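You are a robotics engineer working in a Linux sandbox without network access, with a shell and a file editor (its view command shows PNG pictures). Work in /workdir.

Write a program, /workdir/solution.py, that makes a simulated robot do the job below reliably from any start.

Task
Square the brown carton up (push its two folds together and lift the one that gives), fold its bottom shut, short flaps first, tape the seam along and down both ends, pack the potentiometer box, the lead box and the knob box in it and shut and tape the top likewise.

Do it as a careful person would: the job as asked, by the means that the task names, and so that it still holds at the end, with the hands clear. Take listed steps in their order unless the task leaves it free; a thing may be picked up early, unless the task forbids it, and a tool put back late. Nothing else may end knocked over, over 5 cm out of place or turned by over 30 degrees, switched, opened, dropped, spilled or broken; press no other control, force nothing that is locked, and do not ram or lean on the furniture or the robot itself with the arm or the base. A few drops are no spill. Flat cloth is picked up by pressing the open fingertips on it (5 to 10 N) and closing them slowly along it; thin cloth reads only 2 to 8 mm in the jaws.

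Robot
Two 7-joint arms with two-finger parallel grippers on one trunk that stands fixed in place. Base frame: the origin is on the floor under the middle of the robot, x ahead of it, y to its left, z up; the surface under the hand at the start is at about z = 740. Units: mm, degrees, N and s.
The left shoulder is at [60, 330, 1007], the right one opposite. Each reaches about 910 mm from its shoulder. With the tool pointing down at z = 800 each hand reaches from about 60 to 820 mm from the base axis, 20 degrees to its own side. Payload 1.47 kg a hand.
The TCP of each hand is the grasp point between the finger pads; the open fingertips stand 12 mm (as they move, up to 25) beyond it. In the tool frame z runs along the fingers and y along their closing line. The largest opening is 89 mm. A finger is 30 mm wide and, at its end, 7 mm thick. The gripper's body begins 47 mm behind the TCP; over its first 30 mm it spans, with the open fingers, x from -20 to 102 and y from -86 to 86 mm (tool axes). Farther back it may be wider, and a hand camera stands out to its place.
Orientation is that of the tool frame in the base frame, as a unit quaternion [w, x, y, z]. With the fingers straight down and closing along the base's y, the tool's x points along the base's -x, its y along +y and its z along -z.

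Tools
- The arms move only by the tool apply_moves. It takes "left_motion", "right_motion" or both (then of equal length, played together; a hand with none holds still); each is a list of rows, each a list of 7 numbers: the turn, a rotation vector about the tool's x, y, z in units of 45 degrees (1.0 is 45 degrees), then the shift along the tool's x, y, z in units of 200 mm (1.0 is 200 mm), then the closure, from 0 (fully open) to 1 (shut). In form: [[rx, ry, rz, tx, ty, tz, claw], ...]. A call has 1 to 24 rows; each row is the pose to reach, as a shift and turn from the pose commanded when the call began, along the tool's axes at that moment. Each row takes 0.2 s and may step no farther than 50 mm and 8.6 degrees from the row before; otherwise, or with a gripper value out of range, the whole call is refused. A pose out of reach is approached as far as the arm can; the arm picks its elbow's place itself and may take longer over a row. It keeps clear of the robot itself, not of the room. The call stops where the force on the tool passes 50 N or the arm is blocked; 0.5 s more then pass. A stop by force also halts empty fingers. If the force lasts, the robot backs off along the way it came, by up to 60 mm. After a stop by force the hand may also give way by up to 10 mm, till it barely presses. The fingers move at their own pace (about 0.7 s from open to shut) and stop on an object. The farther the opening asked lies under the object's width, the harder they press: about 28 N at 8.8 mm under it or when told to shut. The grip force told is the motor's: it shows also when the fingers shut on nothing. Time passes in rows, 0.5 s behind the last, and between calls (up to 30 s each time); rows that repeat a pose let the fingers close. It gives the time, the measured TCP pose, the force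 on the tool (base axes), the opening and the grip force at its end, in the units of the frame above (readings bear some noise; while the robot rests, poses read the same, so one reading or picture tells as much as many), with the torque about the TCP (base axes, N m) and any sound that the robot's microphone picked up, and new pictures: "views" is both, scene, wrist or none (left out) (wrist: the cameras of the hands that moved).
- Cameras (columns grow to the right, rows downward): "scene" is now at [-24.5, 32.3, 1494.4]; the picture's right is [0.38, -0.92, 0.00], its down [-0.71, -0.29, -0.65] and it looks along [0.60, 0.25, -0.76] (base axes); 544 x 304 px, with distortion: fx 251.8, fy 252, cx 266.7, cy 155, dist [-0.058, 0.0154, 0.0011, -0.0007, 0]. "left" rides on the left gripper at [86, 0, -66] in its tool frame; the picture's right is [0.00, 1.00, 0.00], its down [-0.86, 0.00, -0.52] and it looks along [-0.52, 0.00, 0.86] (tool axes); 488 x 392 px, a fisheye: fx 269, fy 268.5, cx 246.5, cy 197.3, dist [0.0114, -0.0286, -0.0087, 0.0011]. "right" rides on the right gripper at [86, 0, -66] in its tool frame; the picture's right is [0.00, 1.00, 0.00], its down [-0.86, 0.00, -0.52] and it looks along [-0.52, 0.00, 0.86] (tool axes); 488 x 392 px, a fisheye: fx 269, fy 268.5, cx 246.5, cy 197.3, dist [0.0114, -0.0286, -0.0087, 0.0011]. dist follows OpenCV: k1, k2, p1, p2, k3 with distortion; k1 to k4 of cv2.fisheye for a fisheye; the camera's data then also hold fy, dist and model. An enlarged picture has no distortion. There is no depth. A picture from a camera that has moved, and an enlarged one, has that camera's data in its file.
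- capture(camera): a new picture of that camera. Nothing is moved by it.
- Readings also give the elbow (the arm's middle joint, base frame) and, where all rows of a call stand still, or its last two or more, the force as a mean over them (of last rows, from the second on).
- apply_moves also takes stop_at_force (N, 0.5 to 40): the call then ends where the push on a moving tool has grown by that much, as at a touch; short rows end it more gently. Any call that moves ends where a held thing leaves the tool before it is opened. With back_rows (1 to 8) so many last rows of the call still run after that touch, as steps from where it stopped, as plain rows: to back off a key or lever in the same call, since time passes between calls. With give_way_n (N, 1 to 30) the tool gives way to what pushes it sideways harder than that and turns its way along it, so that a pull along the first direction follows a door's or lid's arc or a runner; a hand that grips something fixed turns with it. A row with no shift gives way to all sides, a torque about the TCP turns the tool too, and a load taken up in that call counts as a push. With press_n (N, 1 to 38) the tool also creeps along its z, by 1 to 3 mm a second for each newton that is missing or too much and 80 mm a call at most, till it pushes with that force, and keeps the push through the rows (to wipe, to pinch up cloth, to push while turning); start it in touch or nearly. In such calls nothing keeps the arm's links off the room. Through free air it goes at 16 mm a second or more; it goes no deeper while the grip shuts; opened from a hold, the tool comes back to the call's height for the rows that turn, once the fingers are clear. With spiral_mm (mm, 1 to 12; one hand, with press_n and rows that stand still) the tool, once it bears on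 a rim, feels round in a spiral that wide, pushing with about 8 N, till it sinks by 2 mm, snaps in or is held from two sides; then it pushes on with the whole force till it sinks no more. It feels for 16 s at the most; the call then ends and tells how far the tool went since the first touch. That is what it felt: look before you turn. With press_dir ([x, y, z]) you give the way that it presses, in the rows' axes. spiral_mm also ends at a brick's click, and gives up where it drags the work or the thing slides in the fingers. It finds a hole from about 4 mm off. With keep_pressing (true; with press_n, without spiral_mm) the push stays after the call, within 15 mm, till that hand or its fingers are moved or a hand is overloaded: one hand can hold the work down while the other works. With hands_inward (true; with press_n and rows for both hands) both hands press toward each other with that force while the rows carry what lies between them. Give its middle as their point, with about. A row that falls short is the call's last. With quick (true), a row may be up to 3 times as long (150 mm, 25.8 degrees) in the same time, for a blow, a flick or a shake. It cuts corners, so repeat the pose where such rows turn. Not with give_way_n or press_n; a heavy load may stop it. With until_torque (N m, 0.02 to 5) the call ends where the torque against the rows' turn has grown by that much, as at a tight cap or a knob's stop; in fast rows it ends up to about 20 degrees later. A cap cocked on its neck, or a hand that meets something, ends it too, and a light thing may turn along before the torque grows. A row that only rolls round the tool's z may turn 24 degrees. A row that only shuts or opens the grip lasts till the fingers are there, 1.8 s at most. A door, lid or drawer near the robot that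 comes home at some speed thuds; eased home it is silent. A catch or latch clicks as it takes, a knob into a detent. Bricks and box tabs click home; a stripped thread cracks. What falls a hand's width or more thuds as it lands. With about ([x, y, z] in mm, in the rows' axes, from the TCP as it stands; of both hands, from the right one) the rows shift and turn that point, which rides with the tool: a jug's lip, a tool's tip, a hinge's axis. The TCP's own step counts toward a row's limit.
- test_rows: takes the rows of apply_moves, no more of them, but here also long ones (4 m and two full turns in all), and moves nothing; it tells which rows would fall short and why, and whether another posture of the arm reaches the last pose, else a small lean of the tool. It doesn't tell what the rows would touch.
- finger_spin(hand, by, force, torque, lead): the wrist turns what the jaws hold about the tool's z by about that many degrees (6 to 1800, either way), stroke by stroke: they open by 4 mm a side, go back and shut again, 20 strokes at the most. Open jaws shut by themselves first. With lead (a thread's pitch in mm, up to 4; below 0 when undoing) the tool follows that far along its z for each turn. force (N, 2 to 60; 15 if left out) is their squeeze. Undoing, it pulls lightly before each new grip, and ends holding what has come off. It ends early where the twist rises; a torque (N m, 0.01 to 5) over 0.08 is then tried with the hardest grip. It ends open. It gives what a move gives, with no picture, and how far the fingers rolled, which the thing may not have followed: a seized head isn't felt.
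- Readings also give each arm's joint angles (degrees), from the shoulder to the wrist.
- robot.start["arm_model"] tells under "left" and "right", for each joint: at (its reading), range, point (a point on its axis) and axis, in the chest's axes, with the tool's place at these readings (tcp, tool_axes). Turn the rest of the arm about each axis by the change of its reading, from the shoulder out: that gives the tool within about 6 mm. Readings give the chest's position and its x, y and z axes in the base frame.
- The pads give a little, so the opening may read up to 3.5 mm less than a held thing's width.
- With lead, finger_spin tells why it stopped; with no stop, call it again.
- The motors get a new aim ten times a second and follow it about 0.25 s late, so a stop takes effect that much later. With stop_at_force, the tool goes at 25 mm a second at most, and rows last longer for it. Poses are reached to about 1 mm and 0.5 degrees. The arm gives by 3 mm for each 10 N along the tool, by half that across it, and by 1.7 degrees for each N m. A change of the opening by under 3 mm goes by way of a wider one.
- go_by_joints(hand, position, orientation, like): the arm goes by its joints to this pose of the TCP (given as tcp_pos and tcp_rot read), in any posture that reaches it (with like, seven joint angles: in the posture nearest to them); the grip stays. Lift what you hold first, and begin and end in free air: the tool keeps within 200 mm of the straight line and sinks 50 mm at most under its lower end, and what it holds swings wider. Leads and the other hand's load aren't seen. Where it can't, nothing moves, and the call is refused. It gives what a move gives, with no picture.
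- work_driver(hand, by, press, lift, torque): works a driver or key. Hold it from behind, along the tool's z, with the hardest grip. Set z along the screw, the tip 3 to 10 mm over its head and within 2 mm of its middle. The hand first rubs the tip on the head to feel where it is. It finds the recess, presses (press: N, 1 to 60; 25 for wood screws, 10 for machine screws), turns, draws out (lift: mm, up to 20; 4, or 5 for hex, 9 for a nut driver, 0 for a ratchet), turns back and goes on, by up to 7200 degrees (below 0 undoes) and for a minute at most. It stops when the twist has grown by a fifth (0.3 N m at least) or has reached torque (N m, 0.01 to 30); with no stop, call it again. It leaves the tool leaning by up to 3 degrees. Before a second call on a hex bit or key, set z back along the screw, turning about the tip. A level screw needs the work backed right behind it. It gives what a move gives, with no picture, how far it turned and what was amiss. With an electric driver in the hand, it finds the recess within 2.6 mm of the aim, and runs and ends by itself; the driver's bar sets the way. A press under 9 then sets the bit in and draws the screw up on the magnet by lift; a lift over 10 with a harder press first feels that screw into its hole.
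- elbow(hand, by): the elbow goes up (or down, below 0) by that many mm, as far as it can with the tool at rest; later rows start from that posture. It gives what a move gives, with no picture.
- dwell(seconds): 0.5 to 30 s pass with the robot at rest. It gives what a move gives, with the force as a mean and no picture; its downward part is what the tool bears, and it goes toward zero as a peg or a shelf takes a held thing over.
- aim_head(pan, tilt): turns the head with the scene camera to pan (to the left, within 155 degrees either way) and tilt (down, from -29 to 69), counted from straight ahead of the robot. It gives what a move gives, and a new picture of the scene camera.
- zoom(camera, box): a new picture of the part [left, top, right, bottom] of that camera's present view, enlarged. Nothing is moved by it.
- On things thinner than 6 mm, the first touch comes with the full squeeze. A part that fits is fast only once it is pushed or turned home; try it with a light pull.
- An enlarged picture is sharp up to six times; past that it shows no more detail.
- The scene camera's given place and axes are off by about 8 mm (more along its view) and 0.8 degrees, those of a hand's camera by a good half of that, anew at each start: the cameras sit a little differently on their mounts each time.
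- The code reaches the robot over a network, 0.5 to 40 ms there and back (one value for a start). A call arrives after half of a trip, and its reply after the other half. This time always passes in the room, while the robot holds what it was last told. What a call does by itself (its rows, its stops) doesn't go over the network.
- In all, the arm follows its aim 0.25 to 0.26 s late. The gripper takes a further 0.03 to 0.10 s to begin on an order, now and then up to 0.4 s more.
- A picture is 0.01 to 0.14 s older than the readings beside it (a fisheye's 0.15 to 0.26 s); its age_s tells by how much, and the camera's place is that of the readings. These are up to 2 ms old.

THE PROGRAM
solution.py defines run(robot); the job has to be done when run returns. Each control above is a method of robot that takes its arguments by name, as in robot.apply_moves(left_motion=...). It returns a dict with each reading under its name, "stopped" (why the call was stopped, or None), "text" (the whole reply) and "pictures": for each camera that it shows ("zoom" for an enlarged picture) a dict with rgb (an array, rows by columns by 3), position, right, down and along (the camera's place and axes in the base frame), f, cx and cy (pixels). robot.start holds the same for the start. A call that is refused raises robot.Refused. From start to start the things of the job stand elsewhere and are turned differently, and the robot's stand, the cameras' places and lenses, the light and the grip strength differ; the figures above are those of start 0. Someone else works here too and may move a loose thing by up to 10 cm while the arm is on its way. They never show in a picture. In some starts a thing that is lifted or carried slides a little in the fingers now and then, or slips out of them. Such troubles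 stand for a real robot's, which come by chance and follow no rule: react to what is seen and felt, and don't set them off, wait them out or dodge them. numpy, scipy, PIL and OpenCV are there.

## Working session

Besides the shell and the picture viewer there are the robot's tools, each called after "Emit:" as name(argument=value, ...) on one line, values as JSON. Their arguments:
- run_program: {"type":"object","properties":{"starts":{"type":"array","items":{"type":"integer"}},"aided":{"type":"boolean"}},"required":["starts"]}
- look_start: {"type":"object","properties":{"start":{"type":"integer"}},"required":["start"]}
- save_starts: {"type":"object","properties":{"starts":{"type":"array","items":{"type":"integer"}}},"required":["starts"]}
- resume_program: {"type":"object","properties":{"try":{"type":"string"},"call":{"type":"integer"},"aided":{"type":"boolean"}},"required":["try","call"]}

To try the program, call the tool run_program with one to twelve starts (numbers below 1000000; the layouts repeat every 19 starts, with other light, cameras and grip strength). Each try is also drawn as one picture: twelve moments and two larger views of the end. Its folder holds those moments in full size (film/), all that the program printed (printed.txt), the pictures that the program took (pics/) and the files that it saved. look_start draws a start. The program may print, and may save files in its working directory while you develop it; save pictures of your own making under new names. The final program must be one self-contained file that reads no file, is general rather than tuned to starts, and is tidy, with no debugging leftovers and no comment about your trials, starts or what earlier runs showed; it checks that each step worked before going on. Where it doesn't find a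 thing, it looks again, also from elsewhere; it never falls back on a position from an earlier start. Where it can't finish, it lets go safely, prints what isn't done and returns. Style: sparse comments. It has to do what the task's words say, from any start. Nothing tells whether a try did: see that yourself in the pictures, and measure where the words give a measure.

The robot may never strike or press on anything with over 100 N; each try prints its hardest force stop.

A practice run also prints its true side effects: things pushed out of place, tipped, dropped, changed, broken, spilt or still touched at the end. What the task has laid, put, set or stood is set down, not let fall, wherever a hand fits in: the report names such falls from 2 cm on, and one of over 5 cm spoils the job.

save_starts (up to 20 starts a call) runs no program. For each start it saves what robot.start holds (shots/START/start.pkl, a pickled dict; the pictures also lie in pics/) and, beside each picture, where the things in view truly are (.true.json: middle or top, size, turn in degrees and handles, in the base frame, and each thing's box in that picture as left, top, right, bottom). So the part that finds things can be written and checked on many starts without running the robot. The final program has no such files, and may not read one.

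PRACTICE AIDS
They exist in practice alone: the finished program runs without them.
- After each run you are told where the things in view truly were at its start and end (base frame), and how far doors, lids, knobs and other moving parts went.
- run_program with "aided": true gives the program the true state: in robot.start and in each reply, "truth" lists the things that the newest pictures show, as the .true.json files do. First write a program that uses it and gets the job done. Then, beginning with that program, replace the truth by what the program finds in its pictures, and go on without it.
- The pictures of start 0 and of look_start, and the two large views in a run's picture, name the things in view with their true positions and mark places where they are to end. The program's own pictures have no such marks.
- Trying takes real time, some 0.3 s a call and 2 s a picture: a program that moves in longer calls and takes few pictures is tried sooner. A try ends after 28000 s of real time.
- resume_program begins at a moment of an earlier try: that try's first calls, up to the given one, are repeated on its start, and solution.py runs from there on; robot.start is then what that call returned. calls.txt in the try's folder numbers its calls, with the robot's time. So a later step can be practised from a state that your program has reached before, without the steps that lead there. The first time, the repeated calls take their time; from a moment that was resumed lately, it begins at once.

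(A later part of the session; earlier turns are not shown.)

Emit:
run_program(starts=[0,1,2,5,6,7,9,10,12,15,16,18], aided=true)

```text
start 0: the program ran to its end; ended at 797 s after 617 calls; force stops 0; side effects: pot box was dropped, not set down; picture: runs/068_start0/film.png
truly, at the start (base frame, mm): brown carton middle [515.0, 99.0, 742.0], turned -76.0 degrees; potentiometer box middle [518.0, 340.0, 760.0], turned -14.0 degrees; brown carton inside top [472.0, 89.0, 818.0], turned -76.0 degrees; lead box middle [495.0, 498.0, 760.0], turned 79.0 degrees; knob box middle [719.0, 398.0, 760.0], turned -140.0 degrees; brown carton back bottom flap middle [464.0, -67.0, 751.0], turned to 0.0 degrees (shut 90.0, open 0.0); brown carton back wall middle [551.0, -47.0, 751.0], turned to 178.0 degrees (shut 90.0, open 0.0); brown carton front bottom flap middle [429.0, 78.0, 742.0], turned to 0.0 degrees (shut 90.0, open 0.0); brown carton left bottom flap middle [425.0, 113.0, 748.0], turned to 0.0 degrees (shut 90.0, open 0.0); brown carton left wall middle [507.0, 133.0, 748.0], turned to 2.0 degrees (shut 90.0, open 0.0); brown carton back top flap middle [637.0, -26.0, 751.0], turned to 0.0 degrees (shut 90.0, open 0.0); brown carton front top flap middle [602.0, 120.0, 742.0], turned to 0.0 degrees (shut 90.0, open 0.0); red tape gun middle [521.0, -255.0, 769.0], turned 25.0 degrees; brown carton left top flap middle [590.0, 153.0, 748.0], turned to 0.0 degrees (shut 90.0, open 0.0); carton leaflet middle [835.0, -7.0, 873.0], turned -97.0 degrees
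truly, at the end (base frame, mm): brown carton middle [483.0, 146.0, 896.0], turned 177.0 degrees; brown carton inside top [480.0, 102.0, 819.0], turned 177.0 degrees; lead box middle [504.0, 488.0, 760.0], turned 77.0 degrees; knob box middle [719.0, 398.0, 760.0], turned -140.0 degrees; brown carton front top flap middle [487.0, 234.0, 904.0], turned to -10.9 degrees (shut 90.0, open 0.0); brown carton front bottom flap middle [480.0, 96.0, 857.0], turned to 90.0 degrees (shut 90.0, open 0.0); brown carton right top flap middle [373.0, 238.0, 820.0], turned to 0.3 degrees (shut 90.0, open 0.0); brown carton right wall middle [368.0, 153.0, 819.0], turned to 87.4 degrees (shut 90.0, open 0.0); brown carton left top flap middle [596.0, 226.0, 820.0], turned to 0.0 degrees (shut 90.0, open 0.0); brown carton right bottom flap middle [403.0, 109.0, 817.0], turned to 96.4 degrees (shut 90.0, open 0.0); brown carton left wall middle [591.0, 141.0, 819.0], turned to 87.4 degrees (shut 90.0, open 0.0); brown carton left bottom flap middle [550.0, 96.0, 820.0], turned to 89.8 degrees (shut 90.0, open 0.0)
truly, parts that move: brown carton back bottom flap turns from 90 (shut) to 0 (open) degrees: 0 at the start, 0 to 89.9 on the way, 89.6 at the end; brown carton back wall turns from 90 (shut) to 0 (open) degrees: 178 at the start, 45 to 178 on the way, 92.6 at the end; brown carton front bottom flap turns from 90 (shut) to 0 (open) degrees: 0 at the start, 0 to 90.3 on the way, 90 at the end; brown carton left bottom flap turns from 90 (shut) to 0 (open) degrees: 0 at the start, 0 to 160.3 on the way, 89.8 at the end; brown carton left wall turns from 90 (shut) to 0 (open) degrees: 2 at the start, 2 to 135 on the way, 87.4 at the end; brown carton back top flap turns from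 90 (shut) to 0 (open) degrees: 0 at the start, -72.8 to 3 on the way, -1.5 at the end; brown carton front top flap turns from 90 (shut) to 0 (open) degrees: 0 at the start, -71.9 to 1.5 on the way, -10.9 at the end; brown carton left top flap turns from 90 (shut) to 0 (open) degrees: 0 at the start, 0 to 0 on the way, 0 at the end
Trouble: there is no room for the lead box in the carton
Trouble: there is no room for the lead box in the carton
Trouble: there is no room for the lead box in the carton
Trouble: the carton can't be seen as expected
FAILED ['File "solution.py", line 1582, in pack', 'File "solution.py", line 830, in see_standing', 'File "solution.py", line 823, in see_carton', 'Fil

start 1: the program ran to its end; ended at 869 s after 530 calls; force stops 0; side effects: pot box was dropped, not set down; lead box was dropped, not set down; potentiometer box was let fall 19 cm into its place; lead box was let fall 20 cm into its place; picture: runs/068_start1/film.png
truly, at the start (base frame, mm): potentiometer box middle [474.0, 269.0, 760.0], turned -62.0 degrees; brown carton inside top [489.0, 66.0, 818.0], turned -101.0 degrees; lead box middle [701.0, 204.0, 760.0], turned -17.0 degrees; knob box middle [679.0, 357.0, 760.0], turned -95.0 degrees; brown carton back bottom flap middle [418.0, -73.0, 751.0], turned to 0.0 degrees (shut 90.0, open 0.0); brown carton back wall middle [505.0, -90.0, 751.0], turned to 178.0 degrees (shut 90.0, open 0.0); brown carton front bottom flap middle [446.0, 74.0, 742.0], turned to 0.0 degrees (shut 90.0, open 0.0); brown carton left bottom flap middle [456.0, 108.0, 748.0], turned to 0.0 degrees (shut 90.0, open 0.0); brown carton left wall middle [539.0, 92.0, 748.0], turned to 2.0 degrees (shut 90.0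, open 0.0); brown carton back top flap middle [593.0, -106.0, 751.0], turned to 0.0 degrees (shut 90.0, open 0.0); brown carton front top flap middle [620.0, 41.0, 742.0], turned to 0.0 degrees (shut 90.0, open 0.0); brown carton left top flap middle [623.0, 76.0, 748.0], turned to 0.0 degrees (shut 90.0, open 0.0); red tape gun middle [547.0, -374.0, 769.0], turned 10.0 degrees
truly, at the end (base frame, mm): brown carton middle [520.0, -56.0, 792.0], turned 180.0 degrees; brown carton back top flap middle [514.0, 59.0, 843.0], turned to 89.9 degrees (shut 90.0, open 0.0)
truly, parts that move: brown carton back bottom flap turns from 90 (shut) to 0 (open) degrees: 0 at the start, 0 to 90.5 on the way, 90 at the end; brown carton back wall turns from 90 (shut) to 0 (open) degrees: 178 at the start, 45 to 178 on the way, 92.6 at the end; brown carton front bottom flap turns from 90 (shut) to 0 (open) degrees: 0 at the start, 0 to 90.4 on the way, 90 at the end; brown carton left bottom flap turns from 90 (shut) to 0 (open) degrees: 0 at the start, 0 to 161.5 on the way, 89.7 at the end; brown carton left wall turns from 90 (shut) to 0 (open) degrees: 2 at the start, 2 to 135 on the way, 87.4 at the end; brown carton back top flap turns from 90 (shut) to 0 (open) degrees: 0 at the start, -72 to 89.9 on the way, 89.9 at the end; brown carton front top flap turns from 90 (shut) to 0 (open) degrees: 0 at the start, -71.5 to 90 on the way, 90 at the end; brown carton left top flap turns from 90 (shut) to 0 (open) degrees: 0 at the start, 0 to 104.7 on the way, 89.7 at the end
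== end: call 530 t=869

start 2: the program ran to its end; ended at 576 s after 429 calls; force stops 0; side effects: pot box was dropped, not set down; picture: runs/068_start2/film.png
truly, at the start (base frame, mm): brown carton middle [488.0, 153.0, 742.0], turned -86.0 degrees; potentiometer box middle [382.0, 337.0, 760.0], turned 104.0 degrees; brown carton inside top [444.0, 150.0, 818.0], turned -86.0 degrees; lead box middle [595.0, 304.0, 760.0], turned -1.0 degrees; knob box middle [603.0, 405.0, 760.0], turned 16.0 degrees; brown carton back bottom flap middle [409.0, -2.0, 751.0], turned to 0.0 degrees (shut 90.0, open 0.0); brown carton back wall middle [498.0, 4.0, 751.0], turned to 178.0 degrees (shut 90.0, open 0.0); brown carton front bottom flap middle [400.0, 147.0, 742.0], turned to 0.0 degrees (shut 90.0, open 0.0); brown carton left bottom flap middle [401.0, 183.0, 748.0], turned to 0.0 degrees (shut 90.0, open 0.0); brown carton left wall middle [486.0, 188.0, 748.0], turned to 2.0 degrees (shut 90.0, open 0.0); brown carton back top flap middle [587.0, 10.0, 751.0], turned to 0.0 degrees (shut 90.0, open 0.0); brown carton front top flap middle [577.0, 159.0, 742.0], turned to 0.0 degrees (shut 90.0, open 0.0); brown carton left top flap middle [571.0, 194.0, 748.0], turned to 0.0 degrees (shut 90.0, open 0.0)
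truly, at the end (base frame, mm): brown carton middle [520.0, 120.0, 903.0], turned -179.0 degrees; potentiometer box middle [498.0, 134.0, 771.0], turned 1.0 degrees; brown carton inside top [521.0, 96.0, 818.0], turned -179.0 degrees; lead box middle [595.0, 306.0, 760.0], turned 1.0 degrees; knob box middle [603.0, 405.0, 760.0], turned 16.0 degrees; brown carton front top flap middle [520.0, 191.0, 947.0], turned to -39.4 degrees (shut 90.0, open 0.0); brown carton right top flap middle [404.0, 220.0, 850.0], turned to 0.1 degrees (shut 90.0, open 0.0); brown carton left top flap middle [628.0, 223.0, 850.0], turned to 0.0 degrees (shut 90.0, open 0.0); brown carton right wall middle [405.0, 138.0, 829.0], turned to 87.4 degrees (shut 90.0, open 0.0); brown carton front bottom flap middle [521.0, 81.0, 853.0], turned to 90.2 degrees (shut 90.0, open 0.0); brown carton right bottom flap middle [444.0, 93.0, 815.0], turned to 89.9 degrees (shut 90.0, open 0.0); brown carton left wall middle [629.0, 140.0, 829.0], turned to 87.4 degrees (shut 90.0, open 0.0)
truly, parts that move: brown carton back bottom flap turns from 90 (shut) to 0 (open) degrees: 0 at the start, 0 to 90.5 on the way, 90 at the end; brown carton back wall turns from 90 (shut) to 0 (open) degrees: 178 at the start, 45 to 178 on the way, 92.6 at the end; brown carton front bottom flap turns from 90 (shut) to 0 (open) degrees: 0 at the start, 0 to 90.4 on the way, 90.2 at the end; brown carton left bottom flap turns from 90 (shut) to 0 (open) degrees: 0 at the start, 0 to 159.7 on the way, 89.9 at the end; brown carton left wall turns from 90 (shut) to 0 (open) degrees: 2 at the start, 2 to 135 on the way, 87.4 at the end; brown carton back top flap turns from 90 (shut) to 0 (open) degrees: 0 at the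 start, -71 to 1 on the way, -34.2 at the end; brown carton front top flap turns from 90 (shut) to 0 (open) degrees: 0 at the start, -70.4 to 0.8 on the way, -39.4 at the end; brown carton left top flap turns from 90 (shut) to 0 (open) degrees: 0 at the start, 0 to 0 on the way, 0 at the end
Trouble: a move was stopped: stopped in row 5 (right hand): the held thing left the tool; the commanded pose is now the measured one
Trouble: the carton can't be seen as expected
Trouble: the carton can't be seen as expected
Trouble: the carton can't be seen as expected
Trouble: the carton can't be seen as expected
FAILED ['File "solution.py", line 1582, in pack', 'File "solution.py", line 830, in see_standing', 'File "solution.py", line 823, in see_carton', 'Fil

start 5: the program ran to its end; ended at 663 s after 402 calls; force stops 0; side effects: pot box was dropped, not set down; potentiometer box was let fall 21 cm into its place; picture: runs/068_start5/film.png
truly, at the start (base frame, mm): potentiometer box middle [399.0, 385.0, 760.0], turned -99.0 degrees; brown carton inside top [513.0, 53.0, 818.0], turned -108.0 degrees; lead box middle [393.0, 209.0, 760.0], turned 16.0 degrees; knob box middle [561.0, 241.0, 760.0], turned -44.0 degrees; brown carton back bottom flap middle [424.0, -75.0, 751.0], turned to 0.0 degrees (shut 90.0, open 0.0); brown carton back wall middle [508.0, -103.0, 751.0], turned to 178.0 degrees (shut 90.0, open 0.0); brown carton back top flap middle [593.0, -131.0, 751.0], turned to 0.0 degrees (shut 90.0, open 0.0); brown carton front bottom flap middle [471.0, 67.0, 742.0], turned to 0.0 degrees (shut 90.0, open 0.0); brown carton left bottom flap middle [486.0, 99.0, 748.0], turned to 0.0 degrees (shut 90.0, open 0.0); brown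 carton left wall middle [567.0, 72.0, 748.0], turned to 2.0 degrees (shut 90.0, open 0.0); brown carton front top flap middle [640.0, 11.0, 742.0], turned to 0.0 degrees (shut 90.0, open 0.0); brown carton left top flap middle [647.0, 45.0, 748.0], turned to 0.0 degrees (shut 90.0, open 0.0); red tape gun middle [487.0, -413.0, 769.0], turned 10.0 degrees; carton leaflet middle [841.0, -24.0, 873.0], turned -85.0 degrees
truly, at the end (base frame, mm): brown carton middle [520.0, -46.0, 792.0], turned -180.0 degrees; potentiometer box middle [491.0, 243.0, 760.0], turned -56.0 degrees; brown carton inside top [519.0, 31.0, 748.0], turned -180.0 degrees; lead box middle [394.0, 208.0, 760.0], turned 15.0 degrees; knob box middle [574.0, 241.0, 760.0], turned -50.0 degrees; brown carton back top flap middle [513.0, 133.0, 871.0], turned to -42.1 degrees (shut 90.0, open 0.0); brown carton front top flap middle [520.0, -71.0, 872.0], turned to -40.9 degrees (shut 90.0, open 0.0); brown carton right top flap middle [404.0, 31.0, 877.0], turned to 0.3 degrees (shut 90.0, open 0.0)
truly, parts that move: brown carton back bottom flap turns from 90 (shut) to 0 (open) degrees: 0 at the start, 0 to 90.4 on the way, 90 at the end; brown carton back wall turns from 90 (shut) to 0 (open) degrees: 178 at the start, 45 to 178 on the way, 92.6 at the end; brown carton back top flap turns from 90 (shut) to 0 (open) degrees: 0 at the start, -73 to 1.4 on the way, -42.1 at the end; brown carton front bottom flap turns from 90 (shut) to 0 (open) degrees: 0 at the start, 0 to 90.4 on the way, 90.2 at the end; brown carton left bottom flap turns from 90 (shut) to 0 (open) degrees: 0 at the start, 0 to 158.8 on the way, 89.9 at the end; brown carton left wall turns from 90 (shut) to 0 (open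) degrees: 2 at the start, 2 to 135 on the way, 87.4 at the end; brown carton front top flap turns from 90 (shut) to 0 (open) degrees: 0 at the start, -71.1 to 1.8 on the way, -40.9 at the end; brown carton left top flap turns from 90 (shut) to 0 (open) degrees: 0 at the start, 0 to 0 on the way, 0 at the end
Trouble: a move was stopped: stopped in row 7 (left hand): the force on the tool changed by as much as was asked; the commanded pose now lies on the r
Trouble: a move was stopped: stopped in row 7 (left hand): the force on the tool changed by as much as was asked; the commanded pose now lies on the r
Trouble: a move was stopped: stopped in row 7 (left hand): the force on the tool changed by as much as was asked; the commanded pose now lies on the r
Trouble: a move was stopped: stopped in row 7 (left hand): the force on the tool changed by as much as was asked; the commanded pose now lies on the r
FAILED ['File "solution.py", line 1585, in pack', 'File "solution.py", line 1930, in gripping', 'File "solution.py", line 1561, in grip_box', 'File "s

start 6: the program ran to its end; ended at 905 s after 572 calls; force stops 2, the hardest at 50 N; side effects: none; picture: runs/068_start6/film.png
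truly, at the start (base frame, mm): brown carton middle [475.0, 9.0, 742.0], turned -77.0 degrees; potentiometer box middle [450.0, 393.0, 760.0], turned 82.0 degrees; brown carton inside top [432.0, -1.0, 818.0], turned -77.0 degrees; lead box middle [447.0, 210.0, 760.0], turned 81.0 degrees; knob box middle [641.0, 286.0, 760.0], turned 20.0 degrees; brown carton left bottom flap middle [384.0, 24.0, 748.0], turned to 0.0 degrees (shut 90.0, open 0.0); brown carton front bottom flap middle [389.0, -11.0, 742.0], turned to 0.0 degrees (shut 90.0, open 0.0); brown carton left wall middle [467.0, 43.0, 748.0], turned to 2.0 degrees (shut 90.0, open 0.0); brown carton back bottom flap middle [424.0, -157.0, 751.0], turned to 0.0 degrees (shut 90.0, open 0.0); brown carton back wall middle [510.0, -136.0, 751.0], turned to 178.0 degrees (shut 90.0, open 0.0); brown carton left top flap middle [550.0, 63.0, 748.0], turned to 0.0 degrees (shut 90.0, open 0.0); brown carton front top flap middle [562.0, 30.0, 742.0], turned to 0.0 degrees (shut 90.0, open 0.0); brown carton back top flap middle [596.0, -116.0, 751.0], turned to 0.0 degrees (shut 90.0, open 0.0)
truly, at the end (base frame, mm): brown carton middle [522.0, -52.0, 792.0], turned -179.0 degrees; potentiometer box middle [546.0, 23.0, 772.0], turned 90.0 degrees; brown carton inside top [521.0, 25.0, 748.0], turned -179.0 degrees; lead box middle [538.0, 280.0, 760.0], turned 85.0 degrees; knob box middle [635.0, 288.0, 760.0], turned 22.0 degrees; brown carton back top flap middle [513.0, 127.0, 872.0], turned to -41.1 degrees (shut 90.0, open 0.0); brown carton front top flap middle [522.0, -76.0, 872.0], turned to -40.2 degrees (shut 90.0, open 0.0); brown carton right top flap middle [406.0, 23.0, 877.0],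 turned to 0.2 degrees (shut 90.0, open 0.0)
truly, parts that move: brown carton left bottom flap turns from 90 (shut) to 0 (open) degrees: 0 at the start, 0 to 163.8 on the way, 89.9 at the end; brown carton front bottom flap turns from 90 (shut) to 0 (open) degrees: 0 at the start, 0 to 90.4 on the way, 90.3 at the end; brown carton left wall turns from 90 (shut) to 0 (open) degrees: 2 at the start, 2 to 135 on the way, 87.4 at the end; brown carton back bottom flap turns from 90 (shut) to 0 (open) degrees: 0 at the start, 0 to 90.6 on the way, 90.1 at the end; brown carton back wall turns from 90 (shut) to 0 (open) degrees: 178 at the start, 45 to 178 on the way, 92.6 at the end; brown carton left top flap turns from 90 (shut) to 0 (open) degrees: 0 at the start, 0 to 1.3 on the way, 1.1 at the end; brown carton front top flap turns from 90 (shut) to 0 (open) degrees: 0 at the start, -70.2 to 1.5 on the way, -40.2 at the end; brown carton back top flap turns from 90 (shut) to 0 (open) degrees: 0 at the start, -73.9 to 0.5 on the way, -41.1 at the end
Trouble: a move was stopped: stopped in row 5 (left hand): the force on the tool changed by as much as was asked; the commanded pose now lies on the r
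Trouble: a move was stopped: stopped in row 1 (left hand): the force on the tool passed its limit at 50 N (the readings are from after the stop); the 
Trouble: a move was stopped: stopped in row 1 (left hand): the force on the tool passed its limit at 50 N (the readings are from after the stop); the 
Trouble: a move was stopped: stopped in row 8 (left hand): the force on the tool changed by as much as was asked; the commanded pose now lies on the r
Trouble: a move was stopped: stopped in row 8 (left hand): the force on the tool changed by as much as was asked; the commanded pose now lies on the r
Trouble: a move was stopped: stopped in row 8 (left hand): the force on the tool changed by as much as was asked; the commanded pose now lies on the r
Trouble: a move was stopped: stopped in row 8 (left hand): the force on the tool changed by as much as was asked; the commanded pose now lies on the r
Trouble: a move was stopped: stopped in row 8 (left hand): the force on the tool changed by as much as was asked; the commanded pose now lies on the r
FAILED ['File "solution.py", line 1585, in pack', 'File "solution.py", line 1930, in gripping', 'File "solution.py", line 1561, in grip_box', 'File "s

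start 7: the program ran to its end; ended at 810 s after 493 calls; force stops 0; side effects: knob box was dropped, not set down; knob box was let fall 13 cm into its place; picture: runs/068_start7/film.png
truly, at the start (base frame, mm): brown carton middle [387.0, 84.0, 742.0], turned -53.0 degrees; potentiometer box middle [322.0, 373.0, 760.0], turned 36.0 degrees; brown carton inside top [352.0, 57.0, 818.0], turned -53.0 degrees; lead box middle [499.0, 290.0, 760.0], turned 115.0 degrees; knob box middle [621.0, 297.0, 760.0], turned -51.0 degrees; brown carton back top flap middle [549.0, 19.0, 751.0], turned to 0.0 degrees (shut 90.0, open 0.0); brown carton back wall middle [478.0, -35.0, 751.0], turned to 178.0 degrees (shut 90.0, open 0.0); carton leaflet middle [762.0, -34.0, 873.0], turned -106.0 degrees; brown carton back bottom flap middle [408.0, -89.0, 751.0], turned to 0.0 degrees (shut 90.0, open 0.0); brown carton front top flap middle [458.0, 138.0, 742.0], turned to 0.0 degrees (shut 90.0, open 0.0); brown carton left top flap middle [434.0, 164.0, 748.0], turned to 0.0 degrees (shut 90.0, open 0.0); brown carton left wall middle [366.0, 112.0, 748.0], turned to 2.0 degrees (shut 90.0, open 0.0); brown carton front bottom flap middle [317.0, 30.0, 742.0], turned to 0.0 degrees (shut 90.0, open 0.0); brown carton left bottom flap middle [299.0, 61.0, 748.0], turned to 0.0 degrees (shut 90.0, open 0.0)
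truly, at the end (base frame, mm): brown carton middle [492.0, -41.0, 792.0], turned -180.0 degrees; potentiometer box middle [524.0, 38.0, 767.0], turned 91.0 degrees; lead box middle [418.0, 49.0, 767.0], turned 78.0 degrees; knob box middle [489.0, 17.0, 825.0], turned 133.0 degrees; brown carton back top flap middle [484.0, 138.0, 872.0], turned to -41.4 degrees (shut 90.0, open 0.0); brown carton front top flap middle [492.0, -66.0, 872.0], turned to -41.6 degrees (shut 90.0, open 0.0); brown carton right top flap middle [400.0, 37.0, 869.0], turned to 37.4 degrees (shut 90.0, open 0.0); brown carton left top flap middle [579.0, 36.0, 871.0], turned to 34.2 degrees (shut 90.0, open 0.0)
truly, parts that move: brown carton back top flap turns from 90 (shut) to 0 (open) degrees: 0 at the start, -72.5 to 3 on the way, -41.4 at the end; brown carton back wall turns from 90 (shut) to 0 (open) degrees: 178 at the start, 45 to 178 on the way, 92.6 at the end; brown carton back bottom flap turns from 90 (shut) to 0 (open) degrees: 0 at the start, 0 to 90.6 on the way, 90 at the end; brown carton front top flap turns from 90 (shut) to 0 (open) degrees: 0 at the start, -72.2 to 1.2 on the way, -41.6 at the end; brown carton left top flap turns from 90 (shut) to 0 (open) degrees: 0 at the start, -0.7 to 64.1 on the way, 34.2 at the end; brown carton left wall turns from 90 (shut) to 0 (open) degrees: 2 at the start, 2 to 135 on the way, 87.4 at the end; brown carton front bottom flap turns from 90 (shut) to 0 (open) degrees: 0 at the start, 0 to 90.4 on the way, 90.1 at the end; brown carton left bottom flap turns from 90 (shut) to 0 (open) degrees: 0 at the start, 0 to 161.6 on the way, 89.8 at the end
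Trouble: a move was stopped: stopped in row 9 (left hand): the force on the tool changed by as much as was asked; the commanded pose now lies on the r
Trouble: a move was stopped: stopped in row 11 (left hand): the force on the tool changed by as much as was asked; the commanded pose now lies on the 
Trouble: a move was stopped: stopped in row 11 (left hand): the force on the tool changed by as much as was asked; the commanded pose now lies on the 
FAILED ['File "solution.py", line 786, in attempt', 'File "solution.py", line 780, in attempt', 'File "solution.py", line 1101, in fold_short', 'File

start 9: the program ran to its end; ended at 1073 s after 650 calls; force stops 0; side effects: lead box was dropped, not set down; pot box was dropped, not set down; potentiometer box was let fall 17 cm into its place; lead box was let fall 17 cm into its place; picture: runs/068_start9/film.png
truly, at the start (base frame, mm): brown carton middle [593.0, 0.0, 742.0], turned -87.0 degrees; potentiometer box middle [491.0, 197.0, 760.0], turned -95.0 degrees; brown carton inside top [548.0, -2.0, 818.0], turned -87.0 degrees; lead box middle [598.0, 328.0, 760.0], turned -76.0 degrees; knob box middle [718.0, 244.0, 760.0], turned -130.0 degrees; brown carton back bottom flap middle [511.0, -154.0, 751.0], turned to 0.0 degrees (shut 90.0, open 0.0); brown carton front bottom flap middle [504.0, -4.0, 742.0], turned to 0.0 degrees (shut 90.0, open 0.0); brown carton left bottom flap middle [506.0, 31.0, 748.0], turned to 0.0 degrees (shut 90.0, open 0.0); brown carton back wall middle [600.0, -150.0, 751.0], turned to 178.0 degrees (shut 90.0, open 0.0); brown carton left wall middle [591.0, 35.0, 748.0], turned to 2.0 degrees (shut 90.0, open 0.0); brown carton back top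 flap middle [688.0, -146.0, 751.0], turned to 0.0 degrees (shut 90.0, open 0.0); brown carton front top flap middle [682.0, 4.0, 742.0], turned to 0.0 degrees (shut 90.0, open 0.0); brown carton left top flap middle [676.0, 39.0, 748.0], turned to 0.0 degrees (shut 90.0, open 0.0); red tape gun middle [591.0, -337.0, 769.0], turned 24.0 degrees
truly, at the end (base frame, mm): brown carton middle [527.0, -66.0, 792.0], turned -178.0 degrees; potentiometer box middle [525.0, -22.0, 804.0], turned 92.0 degrees; lead box middle [517.0, 23.0, 804.0], turned 92.0 degrees; knob box middle [617.0, 266.0, 766.0], turned 145.0 degrees; brown carton back top flap middle [515.0, 112.0, 872.0], turned to -39.6 degrees (shut 90.0, open 0.0); brown carton front top flap middle [528.0, -89.0, 873.0], turned to -38.3 degrees (shut 90.0, open 0.0); brown carton right top flap middle [410.0, 7.0, 877.0], turned to 0.3 degrees (shut 90.0, open 0.0)
truly, parts that move: brown carton back bottom flap turns from 90 (shut) to 0 (open) degrees: 0 at the start, 0 to 90.5 on the way, 90 at the end; brown carton front bottom flap turns from 90 (shut) to 0 (open) degrees: 0 at the start, 0 to 90.4 on the way, 90.1 at the end; brown carton left bottom flap turns from 90 (shut) to 0 (open) degrees: 0 at the start, 0 to 159.8 on the way, 89.9 at the end; brown carton back wall turns from 90 (shut) to 0 (open) degrees: 178 at the start, 45 to 178 on the way, 92.6 at the end; brown carton left wall turns from 90 (shut) to 0 (open) degrees: 2 at the start, 2 to 135 on the way, 87.4 at the end; brown carton back top flap turns from 90 (shut) to 0 (open) degrees: 0 at the start, -69.1 to 1.2 on the way, -39.6 at the end; brown carton front top flap turns from 90 (shut) to 0 (open) degrees: 0 at the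 start, -68.7 to 1.2 on the way, -38.3 at the end; brown carton left top flap turns from 90 (shut) to 0 (open) degrees: 0 at the start, 0 to 1 on the way, 0.8 at the end
Trouble: the tape can't be seen all along the seam and down both ends
Trouble: there is no room for the knob box in the carton
Trouble: there is no room for the knob box in the carton
Trouble: there is no room for the knob box in the carton
Trouble: there is no room for the knob box in the carton
FAILED ['File "solution.py", line 1620, in fill', 'File "solution.py", line 786, in attempt', 'File "solution.py", line 780, in attempt', 'File "solut

start 10: the program ran to its end; ended at 937 s after 554 calls; force stops 0; side effects: knob box was dropped, not set down; knob box was let fall 17 cm into its place; picture: runs/068_start10/film.png
truly, at the start (base frame, mm): brown carton middle [618.0, 37.0, 742.0], turned -90.0 degrees; potentiometer box middle [498.0, 227.0, 760.0], turned -33.0 degrees; brown carton inside top [573.0, 37.0, 818.0], turned -90.0 degrees; lead box middle [629.0, 357.0, 760.0], turned -179.0 degrees; knob box middle [728.0, 223.0, 760.0], turned -123.0 degrees; brown carton back bottom flap middle [529.0, -112.0, 751.0], turned to 0.0 degrees (shut 90.0, open 0.0); brown carton back wall middle [618.0, -112.0, 751.0], turned to 178.0 degrees (shut 90.0, open 0.0); brown carton front bottom flap middle [529.0, 37.0, 742.0], turned to 0.0 degrees (shut 90.0, open 0.0); brown carton left bottom flap middle [533.0, 73.0, 748.0], turned to 0.0 degrees (shut 90.0, open 0.0); brown carton left wall middle [618.0, 73.0, 748.0], turned to 2.0 degrees (shut 90.0, open 0.0); brown carton back top flap middle [707.0, -112.0, 751.0], turned to 0.0 degrees (shut 90.0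, open 0.0); brown carton front top flap middle [707.0, 37.0, 742.0], turned to 0.0 degrees (shut 90.0, open 0.0); brown carton left top flap middle [703.0, 73.0, 748.0], turned to 0.0 degrees (shut 90.0, open 0.0); red tape gun middle [647.0, -374.0, 769.0], turned 10.0 degrees
truly, at the end (base frame, mm): brown carton middle [525.0, -53.0, 792.0], turned 180.0 degrees; brown carton back top flap middle [519.0, 62.0, 843.0], turned to 89.7 degrees (shut 90.0, open 0.0)
truly, parts that move: brown carton back bottom flap turns from 90 (shut) to 0 (open) degrees: 0 at the start, 0 to 90.6 on the way, 90 at the end; brown carton back wall turns from 90 (shut) to 0 (open) degrees: 178 at the start, 45 to 178 on the way, 92.6 at the end; brown carton front bottom flap turns from 90 (shut) to 0 (open) degrees: 0 at the start, -0.1 to 90.4 on the way, 90 at the end; brown carton left bottom flap turns from 90 (shut) to 0 (open) degrees: 0 at the start, 0 to 162.4 on the way, 89.7 at the end; brown carton left wall turns from 90 (shut) to 0 (open) degrees: 2 at the start, 2 to 135 on the way, 87.4 at the end; brown carton back top flap turns from 90 (shut) to 0 (open) degrees: 0 at the start, -72.5 to 89.8 on the way, 89.7 at the end; brown carton front top flap turns from 90 (shut) to 0 (open) degrees: 0 at the start, -72.3 to 89.9 on the way, 89.9 at the end; brown carton left top flap turns from 90 (shut) to 0 (open) degrees: 0 at the start, -0.3 to 98 on the way, 89.7 at the end
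Trouble: a move was stopped: stopped in row 6 (right hand): the force on the tool changed by as much as was asked; the commanded pose now lies on the 
== end: call 554 t=936

start 12: the program ran to its end; ended at 850 s after 503 calls; force stops 0; side effects: pot box was dropped, not set down; potentiometer box was let fall 16 cm into its place; picture: runs/068_start12/film.png
truly, at the start (base frame, mm): brown carton middle [571.0, 145.0, 742.0], turned -91.0 degrees; potentiometer box middle [525.0, 340.0, 760.0], turned -23.0 degrees; brown carton inside top [526.0, 146.0, 818.0], turned -91.0 degrees; lead box middle [640.0, 471.0, 760.0], turned -4.0 degrees; knob box middle [768.0, 386.0, 760.0], turned -93.0 degrees; brown carton back bottom flap middle [480.0, -3.0, 751.0], turned to 0.0 degrees (shut 90.0, open 0.0); brown carton back wall middle [569.0, -5.0, 751.0], turned to 178.0 degrees (shut 90.0, open 0.0); brown carton back top flap middle [657.0, -6.0, 751.0], turned to 0.0 degrees (shut 90.0, open 0.0); brown carton front bottom flap middle [482.0, 147.0, 742.0], turned to 0.0 degrees (shut 90.0, open 0.0); brown carton left bottom flap middle [487.0, 182.0, 748.0], turned to 0.0 degrees (shut 90.0, open 0.0); brown carton left wall middle [571.0, 180.0, 748.0], turned to 2.0 degrees (shut 90.0, open 0.0); brown carton front top flap middle [660.0, 144.0, 742.0], turned to 0.0 degrees (shut 90.0, open 0.0); brown carton left top flap middle [656.0, 179.0, 748.0], turned to 0.0 degrees (shut 90.0, open 0.0); red tape gun middle [537.0, -296.0, 769.0], turned 36.0 degrees; carton leaflet middle [878.0, 49.0, 873.0], turned -97.0 degrees
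truly, at the end (base frame, mm): brown carton middle [492.0, -56.0, 792.0], turned -177.0 degrees; potentiometer box middle [544.0, -6.0, 808.0], turned 111.0 degrees; lead box middle [452.0, 18.0, 767.0], turned -86.0 degrees; knob box middle [485.0, 19.0, 803.0], turned -88.0 degrees; brown carton back top flap middle [477.0, 122.0, 872.0], turned to -40.1 degrees (shut 90.0, open 0.0); brown carton front top flap middle [493.0, -80.0, 872.0], turned to -39.9 degrees (shut 90.0, open 0.0); brown carton right top flap middle [394.0, 17.0, 871.0], turned to 33.0 degrees (shut 90.0, open 0.0); brown carton left top flap middle [583.0, 25.0, 875.0], turned to 20.9 degrees (shut 90.0, open 0.0)
truly, parts that move: brown carton back bottom flap turns from 90 (shut) to 0 (open) degrees: 0 at the start, 0 to 90.6 on the way, 90 at the end; brown carton back wall turns from 90 (shut) to 0 (open) degrees: 178 at the start, 45 to 178 on the way, 92.6 at the end; brown carton back top flap turns from 90 (shut) to 0 (open) degrees: 0 at the start, -70.9 to 2.5 on the way, -40.1 at the end; brown carton front bottom flap turns from 90 (shut) to 0 (open) degrees: 0 at the start, 0 to 90.4 on the way, 90.1 at the end; brown carton left bottom flap turns from 90 (shut) to 0 (open) degrees: 0 at the start, 0 to 159.9 on the way, 89.7 at the end; brown carton left wall turns from 90 (shut) to 0 (open) degrees: 2 at the start, 2 to 135 on the way, 87.4 at the end; brown carton front top flap turns from 90 (shut) to 0 (open) degrees: 0 at the start, -71.1 to 1.1 on the way, -39.9 at the end; brown carton left top flap turns from 90 (shut) to 0 (open) degrees: 0 at the start, 0 to 41.4 on the way, 20.9 at the end
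Trouble: a move was stopped: stopped in row 3 (left hand): the held thing left the tool; the commanded pose is now the measured one
Trouble: a move was stopped: stopped in row 3 (left hand): the held thing left the tool; the commanded pose is now the measured one
Trouble: a move was stopped: stopped in row 4 (left hand): the held thing left the tool; the commanded pose is now the measured one
Trouble: a move was stopped: stopped in row 9 (left hand): the force on the tool changed by as much as was asked; the commanded pose now lies on the r
Trouble: a move was stopped: stopped in row 9 (left hand): the force on the tool changed by as much as was asked; the commanded pose now lies on the r
Trouble: a move was stopped: stopped in row 9 (left hand): the force on the tool changed by as much as was asked; the commanded pose now lies on the r
FAILED ['File "solution.py", line 786, in attempt', 'File "solution.py", line 780, in attempt', 'File "solution.py", line 1101, in fold_short', 'File

start 15: the program ran to its end; ended at 1040 s after 613 calls; force stops 0; side effects: none; picture: runs/068_start15/film.png
truly, at the start (base frame, mm): brown carton middle [442.0, -21.0, 742.0], turned -106.0 degrees; potentiometer box middle [440.0, 246.0, 760.0], turned 152.0 degrees; brown carton inside top [399.0, -9.0, 818.0], turned -106.0 degrees; lead box middle [659.0, 374.0, 760.0], turned 166.0 degrees; knob box middle [675.0, 253.0, 760.0], turned 17.0 degrees; brown carton left wall middle [452.0, 12.0, 748.0], turned to 2.0 degrees (shut 90.0, open 0.0); brown carton left top flap middle [533.0, -11.0, 748.0], turned to 0.0 degrees (shut 90.0, open 0.0); brown carton front top flap middle [527.0, -46.0, 742.0], turned to 0.0 degrees (shut 90.0, open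 0.0); brown carton left bottom flap middle [370.0, 36.0, 748.0], turned to 0.0 degrees (shut 90.0, open 0.0); brown carton front bottom flap middle [356.0, 4.0, 742.0], turned to 0.0 degrees (shut 90.0, open 0.0); brown carton back wall middle [400.0, -165.0, 751.0], turned to 178.0 degrees (shut 90.0, open 0.0); brown carton back top flap middle [485.0, -190.0, 751.0], turned to 0.0 degrees (shut 90.0, open 0.0); brown carton back bottom flap middle [315.0, -140.0, 751.0], turned to 0.0 degrees (shut 90.0, open 0.0); carton leaflet middle [825.0, -30.0, 873.0], turned -78.0 degrees; red tape gun middle [527.0, -421.0, 769.0], turned 20.0 degrees
truly, at the end (base frame, mm): brown carton middle [526.0, -53.0, 792.0], turned 180.0 degrees; brown carton back top flap middle [520.0, 63.0, 843.0], turned to 90.1 degrees (shut 90.0, open 0.0)
truly, parts that move: brown carton left wall turns from 90 (shut) to 0 (open) degrees: 2 at the start, 2 to 135 on the way, 87.4 at the end; brown carton left top flap turns from 90 (shut) to 0 (open) degrees: 0 at the start, -0.7 to 103.5 on the way, 89.9 at the end; brown carton front top flap turns from 90 (shut) to 0 (open) degrees: 0 at the start, -70.3 to 90.3 on the way, 90.2 at the end; brown carton left bottom flap turns from 90 (shut) to 0 (open) degrees: 0 at the start, 0 to 161.4 on the way, 89.7 at the end; brown carton front bottom flap turns from 90 (shut) to 0 (open) degrees: 0 at the start, 0 to 90.4 on the way, 90 at the end; brown carton back wall turns from 90 (shut) to 0 (open) degrees: 178 at the start, 45 to 178 on the way, 92.6 at the end; brown carton back top flap turns from 90 (shut) to 0 (open) degrees: 0 at the start, -71.3 to 90.3 on the way, 90.1 at the end; brown carton back bottom flap turns from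 90 (shut) to 0 (open) degrees: 0 at the start, 0 to 90.3 on the way, 90 at the end
== end: call 613 t=1039

start 16: the program ran to its end; ended at 586 s after 417 calls; force stops 0; side effects: pot box was dropped, not set down; potentiometer box was let fall 16 cm into its place; picture: runs/068_start16/film.png
truly, at the start (base frame, mm): brown carton middle [554.0, -17.0, 742.0], turned -75.0 degrees; potentiometer box middle [438.0, 361.0, 760.0], turned 174.0 degrees; brown carton inside top [511.0, -29.0, 818.0], turned -75.0 degrees; lead box middle [489.0, 243.0, 760.0], turned -81.0 degrees; knob box middle [660.0, 322.0, 760.0], turned -27.0 degrees; brown carton left wall middle [545.0, 17.0, 748.0], turned to 2.0 degrees (shut 90.0, open 0.0); brown carton left bottom flap middle [463.0, -5.0, 748.0], turned to 0.0 degrees (shut 90.0, open 0.0); brown carton front bottom flap middle [469.0, -40.0, 742.0], turned to 0.0 degrees (shut 90.0, open 0.0); brown carton left top flap middle [628.0, 38.0, 748.0], turned to 0.0 degrees (shut 90.0, open 0.0); brown carton front top flap middle [640.0, 5.0, 742.0], turned to 0.0 degrees (shut 90.0, open 0.0); brown carton back wall middle [593.0, -162.0, 751.0], turned to 178.0 degrees (shut 90.0, open 0.0); brown carton back bottom flap middle [507.0, -185.0, 751.0], turned to 0.0 degrees (shut 90.0, open 0.0); brown carton back top flap middle [679.0, -139.0, 751.0], turned to 0.0 degrees (shut 90.0, open 0.0)
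truly, at the end (base frame, mm): brown carton middle [521.0, 37.0, 900.0], turned 179.0 degrees; potentiometer box middle [507.0, 202.0, 808.0], turned 84.0 degrees; brown carton inside top [521.0, 36.0, 811.0], turned 179.0 degrees; lead box middle [489.0, 243.0, 760.0], turned -81.0 degrees; knob box middle [660.0, 322.0, 760.0], turned -27.0 degrees; brown carton front top flap middle [522.0, 94.0, 961.0], turned to -40.6 degrees (shut 90.0, open 0.0); brown carton right top flap middle [408.0, 151.0, 875.0], turned to 0.1 degrees (shut 90.0, open 0.0); brown carton left top flap middle [632.0, 146.0, 875.0], turned to 0.0 degrees (shut 90.0, open 0.0); brown carton right wall middle [407.0, 78.0, 833.0], turned to 87.4 degrees (shut 90.0, open 0.0); brown carton back top flap middle [518.0, 195.0, 787.0], turned to -37.1 degrees (shut 90.0, open 0.0)
truly, parts that move: brown carton left wall turns from 90 (shut) to 0 (open) degrees: 2 at the start, 2 to 135 on the way, 87.4 at the end; brown carton left bottom flap turns from 90 (shut) to 0 (open) degrees: 0 at the start, 0 to 161.7 on the way, 90.2 at the end; brown carton front bottom flap turns from 90 (shut) to 0 (open) degrees: 0 at the start, 0 to 90.4 on the way, 90.2 at the end; brown carton left top flap turns from 90 (shut) to 0 (open) degrees: 0 at the start, 0 to 0 on the way, 0 at the end; brown carton front top flap turns from 90 (shut) to 0 (open) degrees: 0 at the start, -71.5 to 0.9 on the way, -40.6 at the end; brown carton back wall turns from 90 (shut) to 0 (open) degrees: 178 at the start, 45 to 178 on the way, 92.6 at the end; brown carton back bottom flap turns from 90 (shut) to 0 (open) degrees: 0 at the start, 0 to 90.6 on the way, 90 at the end; brown carton back top flap turns from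 90 (shut) to 0 (open) degrees: 0 at the start, -70.9 to 0.6 on the way, -37.1 at the end
Trouble: a move was stopped: stopped in row 12 (right hand): the held thing left the tool; the commanded pose is now the measured one
Trouble: the carton can't be seen as expected
Trouble: the carton can't be seen as expected
Trouble: the carton can't be seen as expected
Trouble: the carton can't be seen as expected
FAILED ['File "solution.py", line 1582, in pack', 'File "solution.py", line 830, in see_standing', 'File "solution.py", line 823, in see_carton', 'Fil

start 18: the program ran to its end; ended at 1047 s after 599 calls; force stops 0; side effects: none; picture: runs/068_start18/film.png
truly, at the start (base frame, mm): brown carton middle [576.0, 62.0, 742.0], turned -87.0 degrees; potentiometer box middle [616.0, 397.0, 760.0], turned 94.0 degrees; brown carton inside top [531.0, 60.0, 818.0], turned -87.0 degrees; lead box middle [715.0, 262.0, 760.0], turned 34.0 degrees; knob box middle [782.0, 390.0, 760.0], turned -137.0 degrees; brown carton back bottom flap middle [494.0, -92.0, 751.0], turned to 0.0 degrees (shut 90.0, open 0.0); brown carton front bottom flap middle [487.0, 57.0, 742.0], turned to 0.0 degrees (shut 90.0, open 0.0); brown carton back wall middle [583.0, -88.0, 751.0], turned to 178.0 degrees (shut 90.0, open 0.0); brown carton left bottom flap middle [489.0, 93.0, 748.0], turned to 0.0 degrees (shut 90.0, open 0.0); brown carton left wall middle [574.0, 97.0, 748.0], turned to 2.0 degrees (shut 90.0, open 0.0); brown carton back top flap middle [672.0, -83.0, 751.0], turned to 0.0 degrees (shut 90.0, open 0.0); brown carton front top flap middle [664.0, 66.0, 742.0], turned to 0.0 degrees (shut 90.0, open 0.0); brown carton left top flap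 middle [659.0, 101.0, 748.0], turned to 0.0 degrees (shut 90.0, open 0.0)
truly, at the end (base frame, mm): brown carton middle [510.0, -55.0, 792.0], turned 174.0 degrees; brown carton back top flap middle [516.0, 61.0, 844.0], turned to 88.9 degrees (shut 90.0, open 0.0); brown carton right top flap middle [442.0, 31.0, 839.0], turned to 89.7 degrees (shut 90.0, open 0.0)
truly, parts that move: brown carton back bottom flap turns from 90 (shut) to 0 (open) degrees: 0 at the start, 0 to 90 on the way, 90 at the end; brown carton front bottom flap turns from 90 (shut) to 0 (open) degrees: 0 at the start, 0 to 89.9 on the way, 89.9 at the end; brown carton back wall turns from 90 (shut) to 0 (open) degrees: 178 at the start, 45 to 178 on the way, 92.4 at the end; brown carton left bottom flap turns from 90 (shut) to 0 (open) degrees: 0 at the start, 0 to 158.7 on the way, 89.7 at the end; brown carton left wall turns from 90 (shut) to 0 (open) degrees: 2 at the start, 2 to 135 on the way, 87.6 at the end; brown carton back top flap turns from 90 (shut) to 0 (open) degrees: 0 at the start, -67.7 to 88.9 on the way, 88.9 at the end; brown carton front top flap turns from 90 (shut) to 0 (open) degrees: 0 at the start, -69.3 to 89.2 on the way, 89.2 at the end; brown carton left top flap turns from 90 (shut) to 0 (open) degrees: 0 at the start, -0.1 to 103.9 on the way, 89.7 at the end
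Trouble: a move was stopped: stopped in row 15 (right hand): the held thing left the tool; the commanded pose is now the measured one
== end: call 599 t=1047
```

```bash
cd /workdir
for s in 5 6; do echo == $s; sed -n '/^== 7_fill/,$p' runs/068_start$s/log.txt | grep -v "^carton\|^inside\|^unmoved\|trouble t\|^    carton" | sed -e 's/the force on the tool.*/FORCE/' -e 's/ r e\[.*//' | cut -c1-135 | head -34 | tail -30; done
```

```text
== 5
potentiometer box [399.9, 383.3, 80.7, 40.6] true [399.0, 385.0, 760.0] -99.0  [0.90]
box costs [400.2, 383.6, 80.6, 40.0, 102.5, 127.9] [0.90]
  gripped t=543 l e[0, 1, 1] F[-0.3, -0.4, 0.0] w52
DROP potentiometer box row 12 19 [-40. 153. 255.]
Trouble: dev drop 12
    at pack:1591 hover:192 move:187 play:165 calling:1944 call 312
    hands in carton's frame [-40. 153. 255.] [ -66. -300.  480.]
potentiometer box [490.8, 240.9, -55.8, 44.2] true [491.0, 243.0, 760.0] -56.0  [0.64]
box costs [492.2, 241.1, -55.3, 40.0, 97.1, 100.3] [0.65]
Trouble: a move was stopped: stopped in row 7 (left hand): FORCE
    at pack:1585 gripping:1930 grip_box:1561 move:189 call 332
    hands in carton's frame [-27. 218.  58.] [ -66. -301.  480.]
potentiometer box [490.7, 240.6, -55.7, 44.4] true [491.0, 243.0, 760.0] -56.0  [0.65]
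box costs [492.1, 241.0, -55.3, 40.0, 96.9, 100.0] [0.63]
Trouble: a move was stopped: stopped in row 7 (left hand): FORCE
    at pack:1585 gripping:1930 grip_box:1561 move:189 call 353
    hands in carton's frame [-28. 219.  58.] [ -66. -301.  480.]
potentiometer box [490.7, 240.8, -55.8, 44.5] true [491.0, 243.0, 760.0] -56.0  [0.65]
box costs [492.1, 241.1, -55.4, 40.0, 97.0, 100.3] [0.63]
Trouble: a move was stopped: stopped in row 7 (left hand): FORCE
    at pack:1585 gripping:1930 grip_box:1561 move:189 call 374
    hands in carton's frame [-27. 221.  58.] [ -66. -301.  480.]
potentiometer box [490.7, 240.7, -55.7, 44.4] true [491.0, 243.0, 760.0] -56.0  [0.65]
box costs [492.2, 241.0, -55.3, 40.0, 97.0, 100.3] [0.65]
Trouble: a move was stopped: stopped in row 7 (left hand): FORCE
    at pack:1585 gripping:1930 grip_box:1561 move:189 call 395
    hands in carton's frame [-27. 219.  57.] [ -66. -301.  480.]
FAILED ['File "solution.py", line 1585, in pack', 'File "solution.py", line 1930, in gripping', 'File "solution.py", line 1561, in grip
  failed t=663 l e[0, 0, 0] F[0.6, 0.6, -0.6] w88
[ 126.7   15.5 -131.4   84.    12.1  105.9   87.4] [ 13.1  -8.8  -3.6  84.1  -0.6 104.7  99.2]
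== 6
  gripped t=584 l e[1, 1, 2] F[0.1, -0.7, -0.3] w52
DROP potentiometer box row 10 19 [-28. 233. 255.]
Trouble: dev drop 10
    at pack:1591 hover:192 move:187 play:165 calling:1944 call 345
    hands in carton's frame [-29. 233. 255.] [ -65. -298.  480.]
potentiometer box [464.8, 239.8, 85.1, 52.0] true [464.0, 242.0, 766.0] 85.0  [0.89]
box costs [464.8, 240.1, 85.1, 52.0, 114.0, 114.2] [0.88]
  gripped t=616 l e[3, 0, 8] F[-5.2, 0.5, 24.6] w48
potentiometer box [469.3, 238.0, 85.2, 52.1] true [468.0, 240.0, 766.0] 86.0  [0.89]
box costs [469.3, 238.0, 85.3, 52.0, 117.0, 136.4] [0.89]
Trouble: a move was stopped: stopped in row 1 (left hand): FORCE
    at pack:1585 gripping:1930 grip_box:1562 move:189 call 381
    hands in carton's frame [-41. 200.  65.] [ -66. -298.  480.]
potentiometer box [478.0, 237.1, 85.7, 52.2] true [477.0, 239.0, 766.0] 86.0  [0.88]
box costs [478.0, 237.1, 85.7, 52.0, 106.2, 109.7] [0.88]
Trouble: a move was stopped: stopped in row 1 (left hand): FORCE
    at pack:1585 gripping:1930 grip_box:1562 move:189 call 403
    hands in carton's frame [-34. 227.  63.] [ -69. -294.  480.]
potentiometer box [481.8, 238.2, 85.1, 51.4] true [481.0, 241.0, 766.0] 85.0  [0.89]
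box costs [481.5, 238.1, 85.2, 52.0, 102.7, 107.4] [0.88]
  gripped t=705 l e[9, 3, 10] F[0.0, 0.0, 22.7] w41
  down 18.2 t=721 l e[0, 0, 0] F[0.3, -0.3, 0.9] w41
lead box [533.1, 223.9, 85.0, 39.8] true [535.0, 223.0, 760.0] 85.0  [0.93]
box costs [532.9, 224.0, 84.9, 40.0] [0.93]
reach left [2.0, -0.0, -0.0, -10.0] [0.93]
  pinched t=740 l e[-1, 0, 1] F[-0.2, 0.0, 0.2] w0
  pulled t=743 l e[0, 0, 0] F[0.3, -3.6, 11.7] w0
lead box [537.7, 276.4, 85.0, 40.5] true [538.0, 280.0, 760.0] 85.0  [0.90]
box costs [537.9, 276.5, 84.9, 40.0, 49.8, 63.0] [0.90]
Trouble: a move was stopped: stopped in row 8 (left hand): FORCE
```

```bash
cd /workdir; grep -h -A3 "Trouble.*held thing" runs/0[56]*/log.txt /dev/null | grep -v "trouble t\|^--" | sed -e 's/Trouble: a move was stopped: stopped in //' -e 's/: the held.*//' -e "s/hands in carton's frame//" -e 's/ hover.*call/ c/' -e 's/ move.*call/ c/' | tr -s ' ' | paste - - - | cut -c1-150; echo; sed -n '/^== 7_fill/,/^== 8/p' runs/068_start12/log.txt | grep "DROP\|down\|Trouble\|    at " | sed -e 's/ r e\[.*//' | cut -c1-100
```

```text
row 10 (right hand)	 at tape:1302 lay_tape:1266 come_in:1454 c 168	 [-73. -0. 209.] [ 92. -79. 413.]
row 3 (left hand)	 at pack:1412 c 458	 [ 76. 365. 72.] [ -61. -303. 480.]
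row 15 (right hand)	 at tape:1302 lay_tape:1251 pick_gun:1191 c 604	 [-62. 238. 479.] [ -45. -363. 271.]
row 11 (right hand)	 at tape:1392 lay_tape:1341 pick_gun:1292 c 561	 [-56. 244. 481.] [ 15. -360. 140.]
row 12 (right hand)	 at tape:1394 lay_tape:1390 put_gun:1320 c 214	 [-42. 232. 480.] [ 17. -273. 372.]
row 9 (left hand)	 at pack:1505 c 413	 [122. 388. 254.] [ -74. -301. 479.]
Trouble: a move was stopped: stopped (right hand)	 at tape:1394 lay_tape:1353 approach:835 prepare:128 jump:114 call 164	 [-42. 239. 480.] [ 14. -266.
row 17 (right hand)	 at tape:1394 lay_tape:1343 pick_gun:1294 c 173	 [-63. 231. 480.] [ -14. -295. 339.]
row 11 (right hand)	 at tape:1428 lay_tape:1391 come_in:1594 c 171	 [-72. -1. 210.] [111. -25. 405.]
row 3 (left hand)	 at pack:1590 c 383	 [257. 350. 72.] [ -60. -290. 480.]
row 3 (left hand)	 at pack:1591 c 406	 [260. 355. 113.] [ -60. -290. 479.]
row 4 (left hand)	 at pack:1591 c 430	 [137. 193. 254.] [ -61. -290. 480.]
row 12 (right hand)	 at tape:1447 lay_tape:1443 put_gun:1370 c 211	 [-59. 236. 480.] [ -18. -272. 370.]
row 15 (right hand)	 at tape:1447 lay_tape:1393 pick_gun:1344 c 505	 [-86. 242. 480.] [ 53. -349. 167.]
row 5 (right hand)	 at tape:1447 lay_tape:1443 put_gun:1373 c 215	 [-65. 235. 480.] [ -49. -331. 63.]

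DROP potentiometer box row 14 17 [ 25.  47. 259.]
Trouble: dev drop 14
    at pack:1591 hover:192 move:187 play:165 calling:1944 call 301
DROP lead box row 11 12 [ 75. 283. 252.]
Trouble: dev drop 11
    at pack:1591 hover:192 move:187 play:165 calling:1944 call 330
  down 11.3 t=612 l e[0, 0, 0] F[-0.4, 0.0, 1.1] w51
Trouble: a move was stopped: stopped in row 3 (left hand): the held thing left the tool; the command
    at pack:1590 move:189 call 383
Trouble: a move was stopped: stopped in row 3 (left hand): the held thing left the tool; the command
    at pack:1591 hover:192 move:189 call 406
Trouble: a move was stopped: stopped in row 4 (left hand): the held thing left the tool; the command
    at pack:1591 hover:192 move:189 call 430
  down 46.9 t=755 l e[0, 0, 0] F[-0.2, 0.2, 0.0] w51
```

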